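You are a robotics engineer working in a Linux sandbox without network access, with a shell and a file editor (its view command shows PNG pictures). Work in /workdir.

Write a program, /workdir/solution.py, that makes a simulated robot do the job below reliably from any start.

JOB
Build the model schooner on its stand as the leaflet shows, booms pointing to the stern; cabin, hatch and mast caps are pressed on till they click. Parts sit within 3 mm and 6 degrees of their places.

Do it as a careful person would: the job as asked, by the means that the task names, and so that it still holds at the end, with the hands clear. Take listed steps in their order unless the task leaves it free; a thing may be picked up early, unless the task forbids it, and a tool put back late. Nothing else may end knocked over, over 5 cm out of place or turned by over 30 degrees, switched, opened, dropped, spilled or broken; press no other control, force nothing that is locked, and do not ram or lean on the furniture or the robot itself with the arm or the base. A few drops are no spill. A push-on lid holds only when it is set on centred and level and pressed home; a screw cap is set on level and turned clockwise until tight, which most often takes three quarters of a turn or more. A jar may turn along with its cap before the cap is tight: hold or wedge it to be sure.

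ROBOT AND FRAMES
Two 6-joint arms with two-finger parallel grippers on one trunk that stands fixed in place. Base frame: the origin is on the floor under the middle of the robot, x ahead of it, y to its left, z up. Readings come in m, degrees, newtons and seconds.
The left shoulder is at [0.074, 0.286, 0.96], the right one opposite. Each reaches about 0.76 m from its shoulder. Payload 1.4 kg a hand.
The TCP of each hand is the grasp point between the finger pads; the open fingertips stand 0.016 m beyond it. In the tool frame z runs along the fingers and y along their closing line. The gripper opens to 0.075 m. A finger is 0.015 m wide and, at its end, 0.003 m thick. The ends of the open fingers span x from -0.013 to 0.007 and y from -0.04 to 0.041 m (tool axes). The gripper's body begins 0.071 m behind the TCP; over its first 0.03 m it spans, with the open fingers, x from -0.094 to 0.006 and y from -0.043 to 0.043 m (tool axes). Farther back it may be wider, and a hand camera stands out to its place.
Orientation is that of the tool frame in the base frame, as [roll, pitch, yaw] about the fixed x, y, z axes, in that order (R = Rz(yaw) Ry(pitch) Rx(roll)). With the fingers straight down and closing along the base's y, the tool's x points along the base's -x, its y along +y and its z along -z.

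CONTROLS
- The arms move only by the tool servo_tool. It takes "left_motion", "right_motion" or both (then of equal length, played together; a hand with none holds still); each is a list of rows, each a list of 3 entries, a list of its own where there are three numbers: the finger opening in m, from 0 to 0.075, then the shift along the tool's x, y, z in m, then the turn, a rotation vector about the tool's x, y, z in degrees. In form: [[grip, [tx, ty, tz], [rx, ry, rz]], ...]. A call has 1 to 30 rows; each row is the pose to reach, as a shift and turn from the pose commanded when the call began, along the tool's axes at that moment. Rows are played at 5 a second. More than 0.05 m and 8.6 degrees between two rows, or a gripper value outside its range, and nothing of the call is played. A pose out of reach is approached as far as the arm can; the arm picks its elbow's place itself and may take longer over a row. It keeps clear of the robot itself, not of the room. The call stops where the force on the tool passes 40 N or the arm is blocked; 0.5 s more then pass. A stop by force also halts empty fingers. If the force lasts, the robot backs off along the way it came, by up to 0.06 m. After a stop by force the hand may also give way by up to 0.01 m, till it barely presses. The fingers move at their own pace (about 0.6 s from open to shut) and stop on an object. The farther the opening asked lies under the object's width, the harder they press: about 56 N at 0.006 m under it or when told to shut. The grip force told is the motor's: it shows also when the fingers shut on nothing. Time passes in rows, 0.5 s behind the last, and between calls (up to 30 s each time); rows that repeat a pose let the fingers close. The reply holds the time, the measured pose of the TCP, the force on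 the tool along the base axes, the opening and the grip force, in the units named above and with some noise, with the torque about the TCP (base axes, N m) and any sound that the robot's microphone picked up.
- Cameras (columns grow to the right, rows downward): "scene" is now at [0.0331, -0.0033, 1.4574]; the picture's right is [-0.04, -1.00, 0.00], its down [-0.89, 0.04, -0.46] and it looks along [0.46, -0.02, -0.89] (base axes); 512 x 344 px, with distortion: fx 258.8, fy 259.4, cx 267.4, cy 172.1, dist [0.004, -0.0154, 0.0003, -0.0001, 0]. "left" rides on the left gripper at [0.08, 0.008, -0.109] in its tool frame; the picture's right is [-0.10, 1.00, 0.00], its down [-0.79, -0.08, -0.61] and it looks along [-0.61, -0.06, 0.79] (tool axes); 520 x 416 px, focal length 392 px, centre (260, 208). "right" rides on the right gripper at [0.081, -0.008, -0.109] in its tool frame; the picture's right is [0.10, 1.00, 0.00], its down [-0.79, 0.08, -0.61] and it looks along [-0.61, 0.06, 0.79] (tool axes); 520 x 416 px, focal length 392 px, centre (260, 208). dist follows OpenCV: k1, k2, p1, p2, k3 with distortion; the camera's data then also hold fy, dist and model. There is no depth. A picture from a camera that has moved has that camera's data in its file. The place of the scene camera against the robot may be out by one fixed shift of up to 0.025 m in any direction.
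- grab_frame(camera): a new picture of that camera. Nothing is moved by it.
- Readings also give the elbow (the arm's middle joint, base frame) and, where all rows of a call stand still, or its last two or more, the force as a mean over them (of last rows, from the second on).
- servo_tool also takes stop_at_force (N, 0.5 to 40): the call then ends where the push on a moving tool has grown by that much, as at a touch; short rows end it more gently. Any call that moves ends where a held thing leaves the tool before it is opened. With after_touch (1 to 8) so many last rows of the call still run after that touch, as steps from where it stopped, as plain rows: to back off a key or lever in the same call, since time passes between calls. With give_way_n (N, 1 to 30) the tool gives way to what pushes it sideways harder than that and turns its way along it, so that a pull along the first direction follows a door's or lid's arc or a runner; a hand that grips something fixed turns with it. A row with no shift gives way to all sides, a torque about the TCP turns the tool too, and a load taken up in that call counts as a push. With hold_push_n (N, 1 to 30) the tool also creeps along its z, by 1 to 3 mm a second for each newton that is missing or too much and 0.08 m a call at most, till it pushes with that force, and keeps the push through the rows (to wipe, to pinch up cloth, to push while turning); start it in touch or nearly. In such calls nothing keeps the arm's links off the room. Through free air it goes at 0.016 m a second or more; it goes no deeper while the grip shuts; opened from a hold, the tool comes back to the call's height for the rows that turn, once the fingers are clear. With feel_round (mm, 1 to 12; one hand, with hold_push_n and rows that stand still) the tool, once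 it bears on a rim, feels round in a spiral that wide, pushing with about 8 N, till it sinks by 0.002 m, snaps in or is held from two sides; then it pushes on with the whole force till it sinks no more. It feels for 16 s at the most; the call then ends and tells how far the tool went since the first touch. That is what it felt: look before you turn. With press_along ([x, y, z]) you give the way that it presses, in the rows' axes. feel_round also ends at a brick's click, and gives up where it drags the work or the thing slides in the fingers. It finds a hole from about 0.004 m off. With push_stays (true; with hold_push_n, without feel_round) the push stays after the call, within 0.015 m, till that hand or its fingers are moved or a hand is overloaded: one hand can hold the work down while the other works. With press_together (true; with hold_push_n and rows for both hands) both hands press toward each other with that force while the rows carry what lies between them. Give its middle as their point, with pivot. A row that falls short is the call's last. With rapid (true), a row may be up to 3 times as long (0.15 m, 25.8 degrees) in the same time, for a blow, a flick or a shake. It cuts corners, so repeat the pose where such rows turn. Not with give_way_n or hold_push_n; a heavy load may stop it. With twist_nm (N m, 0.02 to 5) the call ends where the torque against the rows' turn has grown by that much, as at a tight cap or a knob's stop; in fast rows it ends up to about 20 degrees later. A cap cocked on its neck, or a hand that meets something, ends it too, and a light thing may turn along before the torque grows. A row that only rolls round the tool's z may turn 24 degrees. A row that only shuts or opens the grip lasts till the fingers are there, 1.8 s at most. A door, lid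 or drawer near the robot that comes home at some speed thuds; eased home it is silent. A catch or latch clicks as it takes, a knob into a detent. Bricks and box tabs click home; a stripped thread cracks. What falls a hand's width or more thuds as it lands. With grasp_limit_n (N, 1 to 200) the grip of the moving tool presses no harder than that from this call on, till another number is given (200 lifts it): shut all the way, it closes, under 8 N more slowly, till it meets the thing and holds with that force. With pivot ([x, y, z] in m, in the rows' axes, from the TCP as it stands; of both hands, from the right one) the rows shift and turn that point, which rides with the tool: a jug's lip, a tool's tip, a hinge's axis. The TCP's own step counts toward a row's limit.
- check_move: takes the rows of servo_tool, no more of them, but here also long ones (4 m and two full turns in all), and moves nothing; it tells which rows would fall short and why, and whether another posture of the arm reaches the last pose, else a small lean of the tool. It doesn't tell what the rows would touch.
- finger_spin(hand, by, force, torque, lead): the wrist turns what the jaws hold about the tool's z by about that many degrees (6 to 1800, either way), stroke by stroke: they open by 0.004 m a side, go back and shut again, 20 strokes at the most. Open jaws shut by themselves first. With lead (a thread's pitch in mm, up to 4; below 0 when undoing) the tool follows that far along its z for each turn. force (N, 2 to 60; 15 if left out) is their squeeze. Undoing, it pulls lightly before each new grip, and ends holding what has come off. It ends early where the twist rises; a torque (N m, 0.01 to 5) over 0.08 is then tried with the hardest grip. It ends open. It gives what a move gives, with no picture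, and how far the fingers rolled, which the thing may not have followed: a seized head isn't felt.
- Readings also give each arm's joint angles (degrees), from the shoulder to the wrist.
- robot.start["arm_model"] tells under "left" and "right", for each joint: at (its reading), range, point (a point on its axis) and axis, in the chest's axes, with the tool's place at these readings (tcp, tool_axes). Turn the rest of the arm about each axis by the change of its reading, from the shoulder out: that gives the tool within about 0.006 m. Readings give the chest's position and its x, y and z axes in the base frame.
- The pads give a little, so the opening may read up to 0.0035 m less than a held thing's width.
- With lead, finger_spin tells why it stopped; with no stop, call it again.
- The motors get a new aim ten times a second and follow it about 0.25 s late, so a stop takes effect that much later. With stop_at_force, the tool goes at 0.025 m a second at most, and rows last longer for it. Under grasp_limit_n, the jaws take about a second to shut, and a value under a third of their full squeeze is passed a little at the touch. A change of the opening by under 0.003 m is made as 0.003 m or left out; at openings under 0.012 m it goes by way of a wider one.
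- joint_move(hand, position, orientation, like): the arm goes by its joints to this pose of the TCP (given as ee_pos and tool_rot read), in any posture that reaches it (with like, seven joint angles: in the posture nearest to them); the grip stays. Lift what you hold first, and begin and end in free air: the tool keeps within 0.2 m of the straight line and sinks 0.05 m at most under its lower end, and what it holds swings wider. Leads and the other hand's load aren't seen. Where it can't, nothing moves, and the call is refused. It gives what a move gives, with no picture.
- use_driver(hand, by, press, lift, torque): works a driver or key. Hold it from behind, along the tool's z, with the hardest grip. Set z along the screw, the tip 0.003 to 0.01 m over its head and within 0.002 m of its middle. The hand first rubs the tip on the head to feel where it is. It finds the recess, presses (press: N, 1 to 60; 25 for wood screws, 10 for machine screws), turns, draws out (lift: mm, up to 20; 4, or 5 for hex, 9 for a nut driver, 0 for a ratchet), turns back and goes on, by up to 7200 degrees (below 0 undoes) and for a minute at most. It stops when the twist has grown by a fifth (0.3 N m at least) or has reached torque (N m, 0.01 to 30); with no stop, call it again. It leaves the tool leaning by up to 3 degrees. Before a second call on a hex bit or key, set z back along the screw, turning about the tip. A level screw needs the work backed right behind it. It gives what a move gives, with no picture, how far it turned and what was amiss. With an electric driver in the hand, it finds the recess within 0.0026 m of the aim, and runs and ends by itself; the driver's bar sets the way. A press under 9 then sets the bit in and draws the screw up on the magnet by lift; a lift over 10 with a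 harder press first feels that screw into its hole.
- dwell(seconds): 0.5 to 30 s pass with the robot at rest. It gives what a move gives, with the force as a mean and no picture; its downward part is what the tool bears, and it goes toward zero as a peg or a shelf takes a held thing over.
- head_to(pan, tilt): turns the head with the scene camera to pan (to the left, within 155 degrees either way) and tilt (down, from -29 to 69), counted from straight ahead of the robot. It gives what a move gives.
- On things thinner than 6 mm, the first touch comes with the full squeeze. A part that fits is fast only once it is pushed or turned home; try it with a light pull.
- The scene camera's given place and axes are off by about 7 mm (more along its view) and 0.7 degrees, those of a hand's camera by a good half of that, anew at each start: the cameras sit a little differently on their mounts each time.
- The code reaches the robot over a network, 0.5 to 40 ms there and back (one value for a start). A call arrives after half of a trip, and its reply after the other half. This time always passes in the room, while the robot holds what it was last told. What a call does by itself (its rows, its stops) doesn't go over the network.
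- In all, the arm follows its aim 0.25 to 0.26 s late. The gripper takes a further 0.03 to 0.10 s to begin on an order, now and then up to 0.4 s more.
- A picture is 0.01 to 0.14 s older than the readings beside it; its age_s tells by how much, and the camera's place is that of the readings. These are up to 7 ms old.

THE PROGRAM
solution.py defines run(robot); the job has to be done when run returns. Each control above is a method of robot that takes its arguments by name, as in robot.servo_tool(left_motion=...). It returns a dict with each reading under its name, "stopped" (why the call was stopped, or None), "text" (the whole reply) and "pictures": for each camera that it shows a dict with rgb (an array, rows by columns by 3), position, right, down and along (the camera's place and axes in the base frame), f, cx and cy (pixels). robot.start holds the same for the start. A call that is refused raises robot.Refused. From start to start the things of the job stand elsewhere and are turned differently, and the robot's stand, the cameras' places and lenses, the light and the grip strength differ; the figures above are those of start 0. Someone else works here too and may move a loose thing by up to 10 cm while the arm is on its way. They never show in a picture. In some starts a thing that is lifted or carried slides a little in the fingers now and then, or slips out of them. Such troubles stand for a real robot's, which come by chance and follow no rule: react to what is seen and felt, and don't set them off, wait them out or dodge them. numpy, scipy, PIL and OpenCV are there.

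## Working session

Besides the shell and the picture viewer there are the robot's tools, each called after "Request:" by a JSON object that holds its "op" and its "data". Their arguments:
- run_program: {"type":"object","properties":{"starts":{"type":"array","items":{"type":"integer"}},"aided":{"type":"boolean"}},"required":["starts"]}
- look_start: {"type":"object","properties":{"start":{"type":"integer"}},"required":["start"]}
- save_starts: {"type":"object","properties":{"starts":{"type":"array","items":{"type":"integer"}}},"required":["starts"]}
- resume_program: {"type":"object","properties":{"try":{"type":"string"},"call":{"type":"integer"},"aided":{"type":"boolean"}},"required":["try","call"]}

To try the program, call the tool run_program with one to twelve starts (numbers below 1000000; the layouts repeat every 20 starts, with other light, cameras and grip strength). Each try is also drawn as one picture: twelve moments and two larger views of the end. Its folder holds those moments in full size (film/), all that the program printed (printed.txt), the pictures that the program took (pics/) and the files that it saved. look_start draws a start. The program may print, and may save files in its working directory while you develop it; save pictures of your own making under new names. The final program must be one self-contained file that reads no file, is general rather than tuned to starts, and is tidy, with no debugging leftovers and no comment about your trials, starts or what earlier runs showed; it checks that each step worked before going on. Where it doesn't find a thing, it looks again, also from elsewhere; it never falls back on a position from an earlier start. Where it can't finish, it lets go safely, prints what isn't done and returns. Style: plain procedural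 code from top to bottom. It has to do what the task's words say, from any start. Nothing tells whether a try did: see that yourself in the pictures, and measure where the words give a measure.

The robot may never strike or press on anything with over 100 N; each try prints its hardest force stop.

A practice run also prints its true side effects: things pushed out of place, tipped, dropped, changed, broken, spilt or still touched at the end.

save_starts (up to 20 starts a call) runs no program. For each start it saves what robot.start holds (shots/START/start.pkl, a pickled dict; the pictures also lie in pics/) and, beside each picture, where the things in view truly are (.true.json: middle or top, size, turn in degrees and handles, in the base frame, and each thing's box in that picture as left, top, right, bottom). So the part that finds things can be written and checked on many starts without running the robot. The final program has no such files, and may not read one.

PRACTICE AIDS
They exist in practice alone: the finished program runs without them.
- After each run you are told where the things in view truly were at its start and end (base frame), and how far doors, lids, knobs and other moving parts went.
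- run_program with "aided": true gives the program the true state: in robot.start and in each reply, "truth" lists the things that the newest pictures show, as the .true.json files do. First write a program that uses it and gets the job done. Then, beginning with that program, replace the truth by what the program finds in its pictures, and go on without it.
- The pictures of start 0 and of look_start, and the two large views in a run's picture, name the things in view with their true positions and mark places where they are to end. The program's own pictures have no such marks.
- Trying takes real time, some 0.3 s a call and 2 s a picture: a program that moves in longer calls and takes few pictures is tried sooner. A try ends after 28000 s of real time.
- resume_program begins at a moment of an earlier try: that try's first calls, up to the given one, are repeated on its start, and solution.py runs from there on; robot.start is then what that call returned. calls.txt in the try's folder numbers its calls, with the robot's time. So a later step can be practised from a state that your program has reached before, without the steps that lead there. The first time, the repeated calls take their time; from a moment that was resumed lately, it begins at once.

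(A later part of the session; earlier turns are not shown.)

```bash
cd /workdir && wc -l src/* && cat build.sh && cat ed.py && cat src/j_main.py
```

```text
   225 src/a_geom.py
   116 src/b_parts.py
    87 src/c_arm.py
   210 src/d_vision.py
   367 src/e_world.py
   342 src/f_motion.py
   285 src/g_find.py
   492 src/h_plan.py
   471 src/i_work.py
   449 src/j_main.py
  3044 total
#!/bin/bash
# build.sh dev [sim-time limit] | build.sh final
cd /workdir
if [ "$1" = final ]; then cat src/*.py | grep -v '#D$' > solution.py
else (cat src/*.py devlog.py; echo "LIMIT = ${2:-0}") > solution.py; fi
python -m py_compile solution.py && wc -l solution.py
def sub(f,a,b):
    import glob
    f=glob.glob('/workdir/src/%s_*.py'%f)[0] if len(f)==1 else f
    s=open(f).read();assert s.count(a)==1,(f,s.count(a),a);open(f,'w').write(s.replace(a,b))
def between(k,a,b,new):
    import glob
    f=glob.glob('/workdir/src/%s_*.py'%k)[0];s=open(f).read();i=s.index(a);j=s.index(b,i);open(f,'w').write(s[:i]+new+s[j:])
# ---------------------------------------------------------------- keeping track of things

TRIES = 24
SMALL = ("large gaff", "cabin", "hatch", "bowsprit", "cap", "cask", "helm", "mast", "jib", "small gaff")
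EASEL = make_shape([(np.vstack([box((0, 200), (-212, 212), (0,)), box((135, 200), (-235, 235), (275,))]), "black")], step=10)


def slab(xs, ys, top, pose=np.eye(4)):
    """A block that stands on the table, given in metres."""
    return block(np.divide(xs, MM), np.divide(ys, MM), (700, top / MM), 60), pose


def rope_off(things, margin=0.1):
    """Keeps the hands out of where these things may have got to."""
    corners = np.vstack([carry(pose, shape.corners) for shape, pose in placed(things)])
    (x, y, _), (far_x, far_y, _) = corners.min(0) - margin, corners.max(0) + margin
    world.fixtures["unseen"] = slab((x, far_x), (y, far_y), TRAY_TOP + (0.11 if named("stand") == [] or "stand" in [thing.name for thing in things] else 0.015))


def note_walls():
    """The leaflet stands on a strut before the wall; at each side, another wall or table may begin just beyond the things."""
    sideways = np.concatenate([carry(pose_of(thing), thing.shape.corners)[:, 1] for thing in world.things] + [(-0.5, 0.45)])
    world.fixtures["left"] = slab((0, 0.9), sideways.max() + (0.02, 0.1), 1.4)
    world.fixtures["right"] = slab((0, 0.9), sideways.min() - (0.2, 0.12), 0.9)
    world.fixtures["back"] = slab((0.68, 0.9), (-0.7, 0.7), 1.3)
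    for leaflet in named("leaflet"):
        world.fixtures["easel"] = EASEL, pose_of(leaflet)
        world.fixtures["back"] = slab((0.15, 0.25), (-0.9, 0.9), 1.4, shifted(pose_of(leaflet), -Z * pose_of(leaflet)[2, 3]))


def table_cells():
    """The cells of the map where a part may lie."""
    places = MAP.places.reshape(-1, 3) + Z * 0.01
    free = (places[:, 0] > 0.17) & (places[:, 1] > -0.66)
    for shape, pose in (world.fixtures["left"], world.fixtures["back"]) if named("leaflet") else ():
        free &= clearance(shape, carry(inverse(pose), places)) > -0.05 * (shape is world.fixtures["left"][0])
    free = free.reshape(MAP.size[::-1])
    return free & ~cells_near(named("leaflet"), 0) if named("leaflet") else free


def look_from_the_head():
    """Finds the big things in a picture of the whole table."""
    world.robot.head_to(pan=0, tilt=62)
    view = scene_picture()
    for name in filter(is_missing, BIG):
        for fit in candidates([view], name, MAP.places[..., 0] > 0.17)[:1]:
            log("  scene", name, round(fit.score, 2))  #D
            if fit.score > 0.75:
                pose = resting(name, turn(Z * heading(fit.pose[:3, 0])), carry(fit.pose, SHAPES[name].centre) * (1, 1, 0) + Z * TABLE)
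                thing = add_thing(name, pose, spread((40, 40, 0.1), (0.05, 0.05, 5)))
                learn(thing, view.camera, *evidence(fit, pose, spread(1.5, 1)))
                aim_view(view)
    view.fits = {}; say("scene", None, view)  #D


def stock_tray():
    """The kit comes with the masts, the jib and the small gaff in their places on the tray; later views check that."""
    for name in ("mast", "jib", "small gaff"):
        for place in tray_stations(name):
            if is_missing(name):
                add_thing(name, place.local, spread((0.6, 0.6, 0.2), (0.7, 0.7, 0.1 if name == "mast" else 3)), place.parent, place)


def confirm(thing):
    """Looks for a thing where it was last seen, from up to three sides. Returns whether it is there."""
    earlier, laden = [], any(other.parent is thing for other in world.things)
    slip = (thing, spread((40, 40, 0.1), (0.1, 0.1, 12)), frame(middle_of(thing))) if laden and thing.name == "stand" else shove_of(thing)
    for _ in range(2 + laden):
        arm = go_to_see([thing], middle_of(thing), 0.2 + (1.3 + laden) * min(thing.shape.radius, 0.12), earlier)
        if arm:
            view = look(arm, slip)
            say("confirm", thing, view)  #D
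            earlier.append(view.pose[:3, 3])
            if lies_otherwise(view, thing):
                break
            if shows(view, thing) and view.fits[thing].score > 0.55:
                thing.confirmed = True
                return True
    return False


def search(names, wanted, most):
    """Surveys the wanted cells of the map with the hands' cameras and finds the missing things of these names."""
    if any(map(is_missing, names)):
        find(names, survey(wanted & table_cells(), most), wanted & table_cells())


def search_everywhere(names):
    world.fixtures["unseen"] = slab((0.15, 0.9), (-0.7, 0.7), TRAY_TOP + (0.11 if is_missing("stand") or is_missing("large gaff") else 0.015))
    search(names, MAP.places[..., 0] < 0.8, 7)
    del world.fixtures["unseen"]
    world.sought = [name for name in (*world.sought, *names) if is_missing(name)]


def look_round():
    """Calibrates the cameras and finds the kit, with the hands high till all tall things are known."""
    note_walls()
    world.fixtures["unseen"] = slab((0.15, 0.9), (-0.7, 0.7), TRAY_TOP + 0.13)
    for arm in world.arms.values():
        park(arm)
        calibrate_mount(arm)
    look_from_the_head()
    stock_tray()
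    note_walls()
    views = []
    for arm in world.arms.values():
        plain = [thing for thing in world.things if thing.name in BIG[:4]]
        for thing in sorted(plain, key=lambda thing: norm(middle_of(thing) - arm.parent.local[:3, 3]))[:3]:
            if go_to_see([thing], middle_of(thing), 0.38, arms=[arm]):
                views.append(study(calibrate_mount(arm)))
                say("lock", thing, views[-1])  #D
        park(arm)
    kit = [thing for thing in world.things if thing.name != "leaflet"]
    wanted = table_cells() & (cells_near(kit, 0.15) if len(kit) > 8 else True)
    views += survey(wanted, 6)
    for thing in list(world.things):
        if thing.name != "leaflet" and thing in world.things and not any(shows(view, thing) for view in views) and not confirm(thing):
            forget(thing)
    lacked_tray, world.lost = is_missing("tray"), []
    find(BIG, views, wanted)
    if lacked_tray:
        stock_tray()
    note_walls()
    for tray in named("tray"):
        find(["large gaff"], views, cells_near([tray], 0))
    find(["large gaff"], views, wanted)
    if not is_missing("large gaff"):
        world.fixtures["unseen"] = slab((0.15, 0.9), (-0.7, 0.7), TRAY_TOP + 0.015)
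    find(SMALL[1:], views, wanted)
    search_everywhere(BIG + SMALL)
    note_walls()
    report_things(); dump_world('world.pkl')  #D


def note_loss(thing):
    """A held thing has left the fingers: it has slid home if it was on a pin or in a hole, else it has to be found again."""
    thing.misses = 2
    let_go(thing, thing.socket)
    if not thing.socket:
        forget(thing)


def take_stock():
    """Frees a held part, and looks again for all that isn't where it was."""
    world.fixtures.pop("unseen", None)
    for load in filter(None, map(load_of, world.arms.values())):
        if has_slipped(load):
            note_loss(load)
        elif load.socket and load.clicked:
            let_go(load, load.socket)
        elif load.socket:
            lift(load)
    doubted = [thing for thing in world.things if (thing.misses >= 2 or thing.upset) and thing.parent not in world.arms.values()
               and (is_loose(thing) or thing.name == "stand")]
    for arm in world.arms.values() if doubted or world.lost else ():
        park(arm)
    for thing in doubted:
        rope_off([thing])
        if thing.upset or (thing.misses >= 2 and not confirm(thing)):
            if world.fitted and thing.name == "stand":
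                raise Trouble("the stand isn't where it was")
            forget(thing)
    while world.lost:
        lost = world.lost.pop()
        rope_off([lost])
        search([lost.name], cells_near([lost], 0.13), 2)
        if is_missing(lost.name) and middle_of(lost)[2] < TRAY_TOP + 0.03:
            inspect(lost.name, lost.local)
        search_everywhere([lost.name])
        report_things()  #D
    world.fixtures.pop("unseen", None)


def need(name):
    """The loose things of this name; they are looked for if none is known."""
    for _ in range(2):
        things = [thing for thing in named(name) if thing not in world.fitted.values()]
        if things:
            return things
        search_everywhere([name])
    raise Trouble("the %s can't be found" % name)


# ---------------------------------------------------------------- making room

def neighbours_of(thing, distance):
    """The loose things within that distance, the nearest first."""
    gaps = {other: apart(*placed([other, thing]), distance) for other in world.things if other is not thing and is_loose(other)}
    return sorted((other for other in gaps if gaps[other] < distance), key=gaps.get)


def lies_on(other, thing):
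    """Whether lifting the thing would lift the other one too."""
    return not other.socket and not thing.socket and middle_of(other)[2] > middle_of(thing)[2] - 0.02 and apart(
        (thing.shape, shifted(pose_of(thing), Z * 0.006)), *placed([other]), 0.01) < min(0, apart(*placed([thing, other]), 0.01) - MM)


def drag_shifts(thing, others):
    """The shifts by which a thing could be dragged if these others were gone, the most promising first."""
    pose, options = shifted(pose_of(thing), Z * 0.003), []
    around = boxed([(placed(other for other in world.things if other is not thing and other not in others), 0)])
    on_table = carry(pose, thing.shape.corners)[:, 2].min() < TABLE + 0.008
    for angle, length in itertools.product(np.arange(12) * np.pi / 6, (0.03, 0.06, 0.1, 0.14, 0.19)[:5 if on_table else 1]):
        shift = turn(Z * angle) @ X * length
        rooms = [gap([(thing.shape, shifted(pose, shift * share))], around, 0.03, floor=0) for share in np.linspace(0, 1, 6)]
        place = middle_of(thing) + shift
        if min(rooms[1:]) > min(rooms[0], 0.005) - 0.5 * MM and (world.table @ (*place[:2], 1)).max() < -0.01:
            options.append((remoteness(place) + 0.5 * length - 1.5 * rooms[-1], len(options), shift))
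    return [shift for _, _, shift in sorted(options)] if not thing.socket and ("gaff" not in thing.name or pose[2, 2] < 0.5) else []


def make_room(thing, patience):
    """Takes the first step of the easiest way to a grip on a thing: a neighbour is put away, or the thing is dragged or put elsewhere."""
    pose, others = pose_of(thing), [other for other in neighbours_of(thing, 0.25) if not lies_on(thing, other)]
    grip = easiest_grip(thing, pose, others)
    least, gone, room, pull = grip.cost + 2 * world.failures * (not grip.gone), grip.gone, grip.bodies, None
    for shift in drag_shifts(thing, others)[:12]:
        path = [(thing.shape, shifted(pose, shift * share + Z * 0.003)) for share in (0.25, 0.5, 0.75, 1)]
        swept = in_the_path(path, others)
        cost = (1.5 if thing.name in PLANKS else 13 if thing.name in ROUND else 8) + 10 * norm(shift)
        plan = cost + bother_of(swept) < least and (plan_drag(thing, shift, swept) or plan_drag(thing, shift, others))
        if plan:
            path += bodies_along(*plan, (0, shift / 2, shift, way_off(plan[1])), 0)
            swept, later = in_the_path(path, others), easiest_grip(thing, shifted(pose, shift), others)
            nearer = remoteness(middle_of(thing)) - remoteness(middle_of(thing) + shift)
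            cost += min(later.cost, 40 - 100 * nearer if nearer > 0.01 else np.inf) + bother_of(set(swept) - set(later.gone))
            if cost < least:
                least, gone, room, pull = cost, swept, path + later.bodies, (shift, plan)
    log("  room", thing.name, round(least, 1), [other.name for other in gone], pull and pull[0] * 1000)  #D
    world.reserved = world.reserved + room if patience < 1 else room
    if gone:
        put_away(min(gone, key=lambda other: middle_of(other)[0]), patience)
    elif pull:
        drag(thing, *pull)
    elif np.isfinite(least):
        log("snatch", thing.name, grip.arm.name, grip.lines, round(grip.width * 1000), np.arcsin((pose @ grip.spin @ grip.grip)[2, :3]) / DEG)  #D
        pick_up(thing, grip)
        if not grip.lines.any():
            bring_near(thing, pose[:3, :3])


def bring_near(thing, rest):
    """Sets a thing that is held anyhow down in a handy place, with the same side up as before, to be looked at anew."""
    world.reserved = []
    transfer(thing, [station(each.local, cost=each.cost + 30 * remoteness(each.local[:3, 3]), final=True)
                     for each in free_stations(thing, 120, [rest])])
    lose_track(thing)


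def set_aside(thing):
    """Puts a held thing down anywhere; if the fingers let it lie in no other way, it is set down to topple over."""
    start, tilted = [station(pose_of(thing))], [DOWN @ turn(Y * angle * DEG) @ thing.local[:3, :3] for angle in (0, 20, -20)]
    places = [place for place in spare_stations(thing, 80) if not (place.depth and thing.upset)]
    if plan_route(thing, start + places, 1):
        return transfer(thing, places)
    world.reserved = []
    for overlap, height, rests in itertools.product((0, 0.02), (0, 0.005, 0.012, 0.025), ((), tilted)):
        places = [station(shifted(each.local, Z * height), cost=each.cost, final=True) for each in free_stations(thing, 80, rests)]
        plan = plan_route(thing, start + places, 1, overlap=overlap)
        if plan:
            thing.out = plan.out
            return put_down(thing, plan.to)
    raise Trouble("there is no place to put the %s down" % thing.name)


def put_away(thing, patience):
    if thing.parent in world.arms.values():
        return set_aside(thing)
    move(thing, spare_stations(thing, 40), patience)


def move(thing, stations, patience=2):
    """Transfers a thing; what lies on it goes first, and room is made if there is no way or the grips keep failing."""
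    for load in filter(None, map(load_of, world.arms.values())):
        if load is not thing:
            set_aside(load)
    for other in neighbours_of(thing, 0.004) if patience else ():
        if lies_on(other, thing):
            log("  burden", other.name)  #D
            put_away(other, patience - 1)
    try:
        if patience and world.failures % 4 == 3:
            world.failures += 1
            raise NoRoute("the grips on the %s keep failing" % thing.name)
        return transfer(thing, stations)
    except NoRoute:
        if thing.parent in world.arms.values():
            set_aside(thing)
        elif patience:
            make_room(thing, patience - 1)
        raise


# ---------------------------------------------------------------- the job

def choose_site():
    """Where to build: athwart the robot, well within the reach of both arms, with little to clear away."""
    need("tray")
    stand = need("stand")[0]
    world.table = ConvexHull(np.vstack([carry(pose_of(thing), thing.shape.corners)[:, :2] for thing in world.things])).equations
    now = *pose_of(stand)[:2, 3], heading(pose_of(stand)[:3, 0]) / DEG
    sites, scale = np.vstack([now, *world.tried, world.random.uniform((0.36, -0.15, -120), (0.53, 0.3, -65), (1500, 3))]), (0.05, 0.08, 25)
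    costs = lengths((sites - (0.42, 0, -95)) / scale) ** 2 + 1.5 * (np.arange(len(sites)) > 0)
    costs += sum(0.7 * np.exp(-lengths((sites - tried) / scale) ** 2) for tried in world.tried[2:])
    least = np.inf
    for cost, (x, y, yaw) in sorted(zip(costs, sites.tolist())):
        site = frame((x, y, TABLE), turn(Z * yaw * DEG))
        for thing in world.things:
            if cost < least and thing is not stand and in_the_yard(thing.name, pose_of(thing), site):
                cost += 100 if not is_loose(thing) or thing.socket else 4 if thing.name in PLANKS else 2 if thing.name == "helm" else 1.2
        if cost < least:
            least, best, world.site = cost, (x, y, yaw), site
    world.tried.append(best)
    log("site", world.site[:2, 3] * 1000, round(heading(world.site[:, 0]) / DEG), round(least, 1))  #D


def clear_the_yard(but=None):
    for thing in list(world.things):
        if is_loose(thing) and thing is not but and not thing.socket and in_the_yard(thing.name, pose_of(thing), world.site, 0.7):
            put_away(thing, 2)


def place_the_stand():
    choose_site()
    stand, place = need("stand")[0], station(world.site, final=True)
    if stand.parent or np.any(np.greater(error_of(stand, place), (0.02, 10 * DEG))):
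        clear_the_yard()
        move(stand, [place])
    world.site = pose_of(stand)


def is_within(thing, place):
    """Whether a part is well within what is asked; a gaff also must not have pulled its mast over to one side."""
    if "gaff" in thing.name and abs(place.parent.local[1, 2]) > 3 * DEG:
        return False
    return np.all(np.less(error_of(thing, place), (2.3 * MM, 4.6 * DEG)))


def is_seated(thing, place, eyes):
    """Looks from two sides whether a part sits as it should."""
    earlier = []
    for eye in [*eyes, None, None]:
        if len(earlier) < 2:
            eye = eye or go_to_see([thing], middle_of(thing), 0.2 + thing.shape.radius, earlier)
        if len(earlier) < 2 and eye:
            view = look(eye, *ship_slips(), shove_of(thing))
            say("check", thing, view, place.parent)  #D
            earlier += [view.pose[:3, 3]] * shows(view, thing)
    thing.misses = 0 if earlier else 2
    report_seat(thing, place)  #D
    if height_over(thing, place) < -MM:
        settle(thing, place)
    return earlier and is_within(thing, place)


def look_on_the_seat(seat):
    """Looks whether a part that has been lost has fallen into its seat."""
    place = seat_stations(seat)[0]
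    thing = add_thing(SEATS[seat][0], place.local, spread(0.3, 1), place.parent, place)
    if not is_seated(thing, place, []) or not confirm(thing):
        world.things.remove(thing)


def fit_part(seat):
    """Brings a part to its seat, or goes on with one that is partly there, and checks it."""
    if seat == "keel" and not any(keel.socket for keel in named(seat)) and error_of(need("stand")[0], station(world.site))[0] > 0.03:
        place_the_stand()
    stations = seat_stations(seat)
    place, world.site = stations[0], pose_of(named("stand")[0])
    if all(thing in world.fitted.values() for thing in named(SEATS[seat][0])):
        look_on_the_seat(seat)
    thing = min(need(SEATS[seat][0]), key=lambda thing: (thing.parent not in world.arms.values(), beside(thing, place)))
    if not is_in_line(thing, place):
        clear_the_yard(thing)
        for jib in named("jib") if seat == "bowsprit" else ():
            if jib.parent is place.parent:
                world.fitted.pop("jib", None)
                put_away(jib, 2)
        eyes = move(thing, stations)
    elif thing.name in CLICKING and not thing.clicked and error_of(thing, place)[1] < 4.6 * DEG:
        eyes = press_on(thing)
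    else:
        eyes = [] if is_within(thing, place) else adjust(thing, place)
    if not is_seated(thing, place, eyes):
        raise Trouble("the %s doesn't sit as it should" % seat)
    if thing.name in CLICKING and not thing.clicked:
        raise Trouble("the %s hasn't clicked" % seat)
    settle(thing, place)
    world.fitted[seat], world.reserved = thing, []
    log("FITTED", seat)  #D


def check_the_ship():
    """Looks the ship over from both sides; what has come out of place counts as not fitted again."""
    parts = {seat: part for seat, part in world.fitted.items() if part.name not in (*PLANKS, "mast")}
    for part in parts.values():
        loosen(part, spread((0.2, 0.2, 0.7), (0.3, 0.3, 5 if "gaff" in part.name else 1)))
    middle, views = middle_of(world.fitted["deck"]) + Z * 0.05, []
    for arm in world.arms.values():
        if go_to_see([world.fitted[seat] for seat in ("deck", "main mast", "foremast")], middle, 0.34, [view.pose[:3, 3] for view in views], arms=[arm]):
            views.append(look(arm, *ship_slips()))
            say("ship", world.fitted["deck"], views[-1])  #D
    for seat, part in parts.items():
        place = seat_stations(seat)[0]
        sits = any(shows(view, part) for view in views) and is_within(part, place) or is_seated(part, place, [])
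        if not sits or (part.name in CLICKING and not part.clicked):
            del world.fitted[seat]


def persist(step, *arguments):
    """Does a step; after trouble it takes stock and tries again."""
    for _ in range(TRIES):
        try:
            take_stock()
            return step(*arguments)
        except Exception as trouble:
            print("Trouble:", trouble)
            log("TROUBLE", "" if isinstance(trouble, Trouble) else "CRASH " + _tb.format_exc()[-700:])  #D
    raise Trouble("a step has failed again and again")


def empty_hands():
    for arm in world.arms.values():
        if load_of(arm):
            set_aside(load_of(arm))
    for arm in world.arms.values():
        park(arm)


def run(robot):
    begin(robot)
    try:
        persist(look_round)
        persist(place_the_stand)
        for _ in range(3):
            for seat in SEATS:
                if seat not in world.fitted:
                    persist(fit_part, seat)
            persist(check_the_ship)
            if len(world.fitted) == len(SEATS):
                break
    except Trouble as trouble:
        print("Giving up:", trouble)
    try:
        persist(empty_hands)
    except Trouble:
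        print("The hands couldn't be cleared.")
    missing = [seat for seat in SEATS if seat not in world.fitted]
    print("Not done: " + ", ".join(missing) if missing else "The schooner is built.")
```

```bash
cd /workdir && cat src/g_find.py
```

```text
# ---------------------------------------------------------------- finding things

BIG = ("stand", "red plank", "blue plank", "yellow plank", "tray", "deck", "keel", "leaflet", "white plank")
FLAT = (*PLANKS, "tray", "stand")
FACING = ("tray", "leaflet")
LOOK_ALIKES = ("cask", "helm", "cap")


def plan_view(eye, pitch, area):
    """A view from this place straight down on an area of the table, with that much of it to a pixel."""
    view = Record(pose=frame(eye, np.diag([1, -1, -1])), focal=(eye[2] - TABLE) / pitch, blockers=[], pitch=pitch,
                  centre=np.array([eye[0] - area[0, 0], area[1, 1] - eye[1]]) / pitch, size=(np.ptp(area, axis=0) / pitch).astype(int))
    view.places = on_level(view, np.dstack(np.meshgrid(*map(np.arange, view.size))), TABLE)
    return view


MAP = plan_view(Z * 1000, 2 * MM, np.array([(0.14, -0.72), (0.96, 0.72)]))


def paint(image, view, points, value):
    """Fills the outline of these points in an image of the view."""
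    points = points[(points - view.pose[:3, 3]) @ view.pose[:3, 2] > 0.015]
    if len(points):
        cv2.fillConvexPoly(image, cv2.convexHull(project(view, points).round().astype(np.int32)), value)
    return image


def flat_tops():
    """The corners and the colour of each known top that a part may lie on, the lowest first."""
    tops = [(carry(pose_of(thing), thing.shape.solids[0].points), thing.shape.solids[0].colour) for thing in world.things if thing.name in FLAT]
    return sorted(tops, key=lambda top: top[0][:, 2].max())


def ground_map():
    heights = np.full(MAP.size[::-1], TABLE, np.float32)
    for corners, _ in flat_tops():
        paint(heights, MAP, corners, corners[:, 2].max())
    return np.dstack([MAP.places[..., :2], heights])


def coverage(view, places):
    """How well a hand's view shows each of these places, from 0 to 1."""
    free = np.ones(view.size[::-1], np.float32)
    free[[0, -1]] = free[:, [0, -1]] = 0
    for shape, pose in view.blockers:
        for solid in shape.solids[any(shape is SHAPES[name] for name in FLAT):]:
            paint(free, view, carry(pose, solid.points if shape.solids[1:] else shape.cloud), 0)
    rays = view.pose[:3, 3] - places
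    distance = lengths(rays)
    return (pixels_at(cv2.erode(free, np.ones((7, 7))), project(view, places))
            * np.clip((0.7 - distance) / 0.35, 0, 1) * np.clip((rays[..., 2] / distance - 0.35) / 0.35, 0, 1))


def colour_heat(views, name):
    """For each cell of the map, how much a spot of the part's colours stands out there in these views."""
    shape = SHAPES[name]
    colours = np.array([solid.colour for solid in shape.solids])[shape.skin[:, 6].astype(int)]
    colours = [colour for colour in set(colours) if np.mean(colours == colour) > 0.15]
    places = ground_map() + Z * (0.04 if name == "large gaff" else 0.009)
    under = [(cv2.dilate(paint(np.zeros(MAP.size[::-1]), MAP, corners, 3), np.ones((9, 9))), colour) for corners, colour in flat_tops()]
    total, ground, weight = np.zeros((3, *MAP.size[::-1]), np.float32)
    for view in views:
        shown = coverage(view, places)
        cells = shown > 0
        pixels = pixels_at(view.image, project(view, places))[cells]
        own = sum(likeness(pixels, colour) for colour in colours)
        rest = likeness(pixels, "table") + likeness(pixels, "pale wood")
        for mask, colour in under:
            rest[mask[cells] > 0] += 3 * likeness(pixels[mask[cells] > 0], colour)
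        total[cells] += shown[cells] * own / (own + rest + 0.02)
        ground[cells] += shown[cells] * rest / (own + rest + 0.02)
        weight += shown
    width = np.sort(np.ptp(shape.corners, axis=0))[1].clip(0, 0.03) / MAP.pitch
    spot, round_it, on_table = (cv2.GaussianBlur(values, (0, 0), blur) / (cv2.GaussianBlur(weight, (0, 0), blur) + 0.3)
                                for values, blur in ((total, 0.3 * width), (total, 1.5 * width), (ground, 12)))
    return (spot - round_it) * np.clip(2 * on_table, 0.3, 1)


def yaws_for(name, count):
    yaws = wrap(np.arange(count) * 2 * np.pi / count)
    return yaws[abs(yaws) < 40 * DEG] if name in FACING else yaws


def outline_heat(view, name):
    """For each cell of the map, how well a big thing that stands there, turned in the best way, goes with the view."""
    pixels = project(view, MAP.places)
    area = np.vstack([MAP.places[((pixels > 0) & (pixels < view.size)).all(2)], view.pose[:3, 3]])[:, :2]
    shape, level = SHAPES[name], plan_view(view.pose[:3, 3], 3 * MM, np.array([area.min(0) - 0.03, area.max(0) + 0.03]))
    pixels = project(view, level.places)
    shown = cv2.erode(np.float32(((pixels > 0) & (pixels < view.size)).all(2)), np.ones((5, 5)))
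    image, half = pixels_at(view.image, pixels), int(1.6 * shape.radius / level.pitch) + 2
    for other, pose in view.blockers:
        if other is not SHAPES["tray"] and other is not SHAPES["leaflet"]:
            paint(shown, level, carry(pose, other.solids[0].points), 0)
    field = np.dstack([*edge_field(image, 1.2), colour_share(image, shape.solids[0].colour)]) * cv2.erode(shown, np.ones((4, 4)))[..., None]
    field = np.pad(field, ((half, half), (half, half), (0, 0)))
    place = on_level(level, np.argwhere(shown).mean(0)[::-1], TABLE) if shown.any() else level.places[0, 0]
    wide, heat = Record(**vars(level) | dict(centre=level.centre + 1000, size=level.size + 2000)), 0
    for yaw in yaws_for(name, 90):
        pose, kernel = resting(name, turn(Z * yaw), place), np.zeros((2 * half + 1, 2 * half + 1, 4), np.float32)
        edges, skin = visible_edges(shape, pose, wide), visible_skin(shape, pose, wide)[0]
        (u, v), (x, y) = (np.clip(p - project(wide, place) + half + 0.5, 0, 2 * half).astype(int).T for p in (edges.pixels, skin))
        a, b = edges.normals.T
        np.add.at(kernel[..., :3], (v, u), ([a * a - 0.3, 2 * a * b, b * b - 0.3] * edges.weights).T / (edges.weights.sum() + 1))
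        np.add.at(kernel[..., 3], (y, x), 0.2 / max(len(skin), 1))
        heat = np.maximum(heat, cv2.matchTemplate(field, kernel, cv2.TM_CCORR))
    return pixels_at(np.pad(heat, 1), project(level, MAP.places) + 1)


def peaks_in(heat, count, apart):
    """The places of the highest peaks of a map."""
    places = []
    while len(places) < count and heat.max() > 0.04:
        places.append(MAP.places[tuple(peak_of(heat)[::-1])])
        cv2.circle(heat, peak_of(heat), int(apart / MAP.pitch), 0, -1)
    return places


def grounds_near(place, name):
    """The levels that a part may rest on at this place."""
    u, v = project(MAP, place).astype(int)
    return [TABLE] if name in BIG else np.unique(ground_map()[max(v - 4, 0):v + 5, max(u - 4, 0):u + 5, 2].round(3))


def likely_poses(view, name, place, within):
    """The resting poses near a place whose edges and colours go best with the view."""
    shape, bare, found = SHAPES[name], Record(**vars(view) | dict(blockers=[])), []
    scale = view.focal / norm(view.pose[:3, 3] - place)
    reach, blur = int(within * scale) + 2, max(1.2, shape.radius * scale / 45)
    squares = windows(edge_field(view.image, blur), reach)
    shares = {colour: windows([colour_share(view.image, colour) - 0.4], reach) for colour in {solid.colour for solid in shape.solids}}
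    for rest, ground in itertools.product(rests_of(name), grounds_near(place, name)):
        count = 1 if name in ROUND and abs(rest[2, 2]) > 0.999 else int(np.clip(2 * shape.radius * scale / blur, 24, 72))
        merits, poses = [], []
        for yaw in yaws_for(name, count):
            pose = resting(name, turn(Z * yaw) @ rest, np.array([*place[:2], ground]))
            edges, (pixels, colours) = visible_edges(shape, pose, bare), visible_skin(shape, pose, bare)
            skip, middle = 1 + len(pixels) // 50, carry(pose, shape.centre)
            (u, v), colours = pixels[::skip].round().astype(int).T, colours[::skip]
            scores = edge_scores(squares, edges) - 0.12 * edges.weights.sum() + 0.2 * skip * sum(
                shares[colour][v[colours == colour], u[colours == colour]].sum((0, 1)) for colour in set(colours))
            merits.append(scores.max())
            poses.append(shifted(pose, on_level(view, project(view, middle) + peak_of(scores) - reach, middle[2]) - middle))
        tops = np.flatnonzero((merits >= np.roll(merits, 1)) & (merits >= np.roll(merits, -1)))
        found += [(merits[k], poses[k]) for k in sorted(tops, key=merits.__getitem__)[-2:]]
    return [pose for _, pose in sorted(found, key=lambda each: -each[0])[:8]]


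def sunk_by(points, things):
    """How deep these points are in the things or in the table."""
    return -min([points[:, 2].min() - TABLE] + [clearance(shape, carry(inverse(pose), points)).min() for shape, pose in placed(things)])


def is_taken(name, pose):
    """Whether a known thing is in this place already."""
    core = carry(pose, (SHAPES[name].skin[:, :3] + SHAPES[name].centre) / 2)
    return sunk_by(core, [thing for thing in world.things if name in BIG or thing.name not in FLAT]) > MM


def sightings(view, name, place, within):
    """Fits of a thing of this name near a place, the best first."""
    shape, doubt = SHAPES[name], spread((3, 3, 1 + 9 * (view.camera is world.head)), (0.7, 0.7, 6))
    fits = [rate(fit_shape(shape, pose, view, doubt, (3, 2, 2)), shape, view) for pose in likely_poses(view, name, place, within)]
    return sorted(fits, key=lambda fit: -fit.merit)


def end_for_end(name, pose):
    """Poses in which a plank covers about the same ground the other way round."""
    shape = SHAPES[name]
    return [pose @ frame(X * (2 * shape.centre[0] - share * shape.radius), turn(Z * np.pi)) for share in (0.1, 0.18, 0.26, 0.34) if name in PLANKS]


def lies_otherwise(view, thing):
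    """Whether a loose part suits the view clearly better the other way round or with another side up."""
    if not is_loose(thing) or thing.socket or thing not in view.fits:
        return False
    shape, pose, view = thing.shape, pose_of(thing), aim_view(view, [thing])
    fits = [rate(fit_shape(shape, other, view, spread((4, 4, 1), (0.7, 0.7, 6)), (8, 4, 2)), shape, view) for other in end_for_end(thing.name, pose)]
    fits = [view.fits[thing], *(fits or sightings(view, thing.name, middle_of(thing), 0.015))]
    same = [fit.merit for fit in fits if min(norm(step_between(fit.pose @ spin, pose)[3:]) for spin in spins_of(thing.name)) < 35 * DEG]
    return any(fit.merit > 1.1 * max([0, *same]) + 5 for fit in fits)


def candidates(views, name, wanted):
    """Fits of what looks most like a thing of this name in the wanted cells of the map, the best first."""
    fits, shape, radius = [], SHAPES[name], SHAPES[name].radius
    for view in views:
        view.blockers = view.robot + placed(world.things)
    if name in BIG:
        for view in views:
            for place in peaks_in(outline_heat(view, name) * wanted, 3, 0.04):
                fits += sightings(view, name, place, 0.012)[:1]
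    else:
        for place in peaks_in(colour_heat(views, name) * wanted, 6, np.clip(1.3 * radius, 0.015, 0.03)):
            shown = {view: coverage(view, place[None, None] + Z * 0.02).item() for view in views}
            seen = [fit for view in sorted(views, key=shown.get)[-2:] if shown[view] > 0.3 * max(shown.values())
                    for fit in sightings(view, name, place, 0.008 + 0.5 * radius)[:1]]
            if seen:
                fits.append(max(seen, key=lambda fit: fit.merit))
                fits[-1].score = np.mean([fit.score for fit in seen]) - 0.1 * (len(seen) < 2)
    for place in tray_stations(name):
        seen = [rate(fit_shape(shape, pose_of(place), view, spread(1.5, 2), (3, 2, 2)), shape, view) for view in views]
        fits += sorted((fit for fit in seen if fit.count > 20 and fit.score > 0.7), key=lambda fit: fit.score)[-1:]
    return sorted((fit for fit in fits if fit.score > 0.45 and not is_taken(name, fit.pose)), key=lambda fit: -fit.score)


def joint_fit(name, pose, views, leaning):
    """The pose near this one that suits all the views; a leaning thing may be tilted and raised."""
    shape, slack = SHAPES[name], spread(0.5, 0.5)
    doubt, guess = spread((3, 3, 4 if leaning else 0.5), (12, 12, 8) if leaning else (1.5, 1.5, 8)), pose
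    for reaches in ((5, 3), (3, 2)):
        parts = [evidence(fit_shape(shape, pose, view, doubt, reaches), pose, slack) for view in views]
        information = np.linalg.inv(doubt) + sum(part[0] for part in parts)
        pose = nudged(pose, np.linalg.solve(information, sum(part[1] for part in parts) + np.linalg.solve(doubt, step_between(pose, guess))))
    fits = [rate(fit_shape(shape, pose, view, slack, (2,)), shape, view) for view in views]
    support, score, merit, count = np.mean([(fit.support, fit.score, fit.merit, fit.count) for fit in fits], 0)
    unlikely = 0.04 * leaning + 25 * max(0, sunk_by(carry(pose, shape.cloud), world.things) - 1.2 * MM) * (not socket_at(name, pose))
    return Record(name=name, pose=pose, doubt=np.linalg.inv(information) + slack, support=support, score=score, merit=merit - unlikely * count)


def inspect(name, pose):
    """Looks closely, from two sides, at what seems to be a thing in this pose, and takes note of what it is."""
    probe, views = Record(shape=SHAPES[name], local=pose, parent=None), []
    middle = middle_of(probe)
    for _ in range(2):
        arm = go_to_see([probe], middle, 0.18 + 1.2 * probe.shape.radius, [view.pose[:3, 3] for view in views], placed([probe]))
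        views += [look(arm)] if arm else []
    names = [other for other in (LOOK_ALIKES if name in LOOK_ALIKES else [name]) if is_missing(other)]
    fits = [joint_fit(other, fit.pose, views, leaning) for other in names for view in views
            for fit in sightings(view, other, middle, 0.015)[:5] for leaning in (False, True)[:1 + (other not in FACING + ("stand",))]]
    fits += [joint_fit(name, other, views, False) for other in ([pose] if socket_at(name, pose) else end_for_end(name, pose)) if views]
    fits = sorted((fit for fit in fits if not is_taken(fit.name, fit.pose)), key=lambda fit: -fit.merit)
    say_fits(name, pose, fits, views)  #D
    lenience = 0.04 * min(world.sought.count(name) + (name == "helm"), 3)
    if fits and fits[0].score > 0.6 - lenience and fits[0].support > 0.33 - 0.6 * lenience:
        back = inverse(views[-1].pose)
        thing = add_thing(fits[0].name, back @ fits[0].pose, both(back[:3, :3]) @ fits[0].doubt @ both(back[:3, :3]).T, views[-1].camera)
        attach(thing, None)
        thing.socket, thing.confirmed = socket_at(thing.name, pose_of(thing)), True


def socket_at(name, pose):
    return next((place for place in tray_stations(name) if norm(pose_of(place)[:3, 3] - pose[:3, 3]) < 0.004 and pose[2, 2] > 0.95), None)


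def is_missing(name):
    return len(named(name)) < 1 + (name in ROUND)


def survey(wanted, most):
    """Pictures from the hands that together show the wanted cells of the map."""
    places, need, views = ground_map()[::12, ::12], wanted[::12, ::12].astype(float), []
    for arm in world.arms.values():
        reachable = lengths(places - arm.parent.local[:3, 3]) < 0.8
        own, postures = need * reachable * (places[..., 1] * SIDE[arm.name] > -0.08), []
        while not load_of(arm) and len(postures) < most and own.sum() > 0.08 * wanted[::12, ::12].sum() / most + 1:
            targets = world.random.choice(places.reshape(-1, 3), 30, p=own.ravel() / own.sum())
            options = [q for target in targets for q in itertools.islice(view_postures(arm, target, 0.37, 40, 40), 2)]
            posture = first_free(arm, sorted(options, key=lambda q: -(coverage(view_from(arm, q), places) * own).sum()))
            if posture is None:
                break
            left = 1 - 0.8 * coverage(view_from(arm, posture), places)
            own, need, postures = own * left, need * left, postures + [posture]
        while postures:
            arm.opening = OPEN
            travel(arm, postures.pop(span(np.array(postures), arm.q).argmin()))
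            views.append(look(arm))
            say("survey", None, views[-1])  #D
    return views


def cells_near(things, distance):
    """The cells of the map within that distance of the area that these things span."""
    inside = paint(np.zeros(MAP.size[::-1], np.uint8), MAP, np.vstack([carry(pose, shape.corners) for shape, pose in placed(things)]), 1)
    return cv2.distanceTransform(1 - inside, cv2.DIST_L2, 5) * MAP.pitch <= distance


def find(names, views, wanted):
    """Finds the missing things of these names among what the views show of the wanted cells."""
    for name in names:
        for fit in candidates(views, name, wanted) if views and is_missing(name) else ():
            if is_missing(name) and not is_taken(name, fit.pose):
                inspect(name, fit.pose)
```

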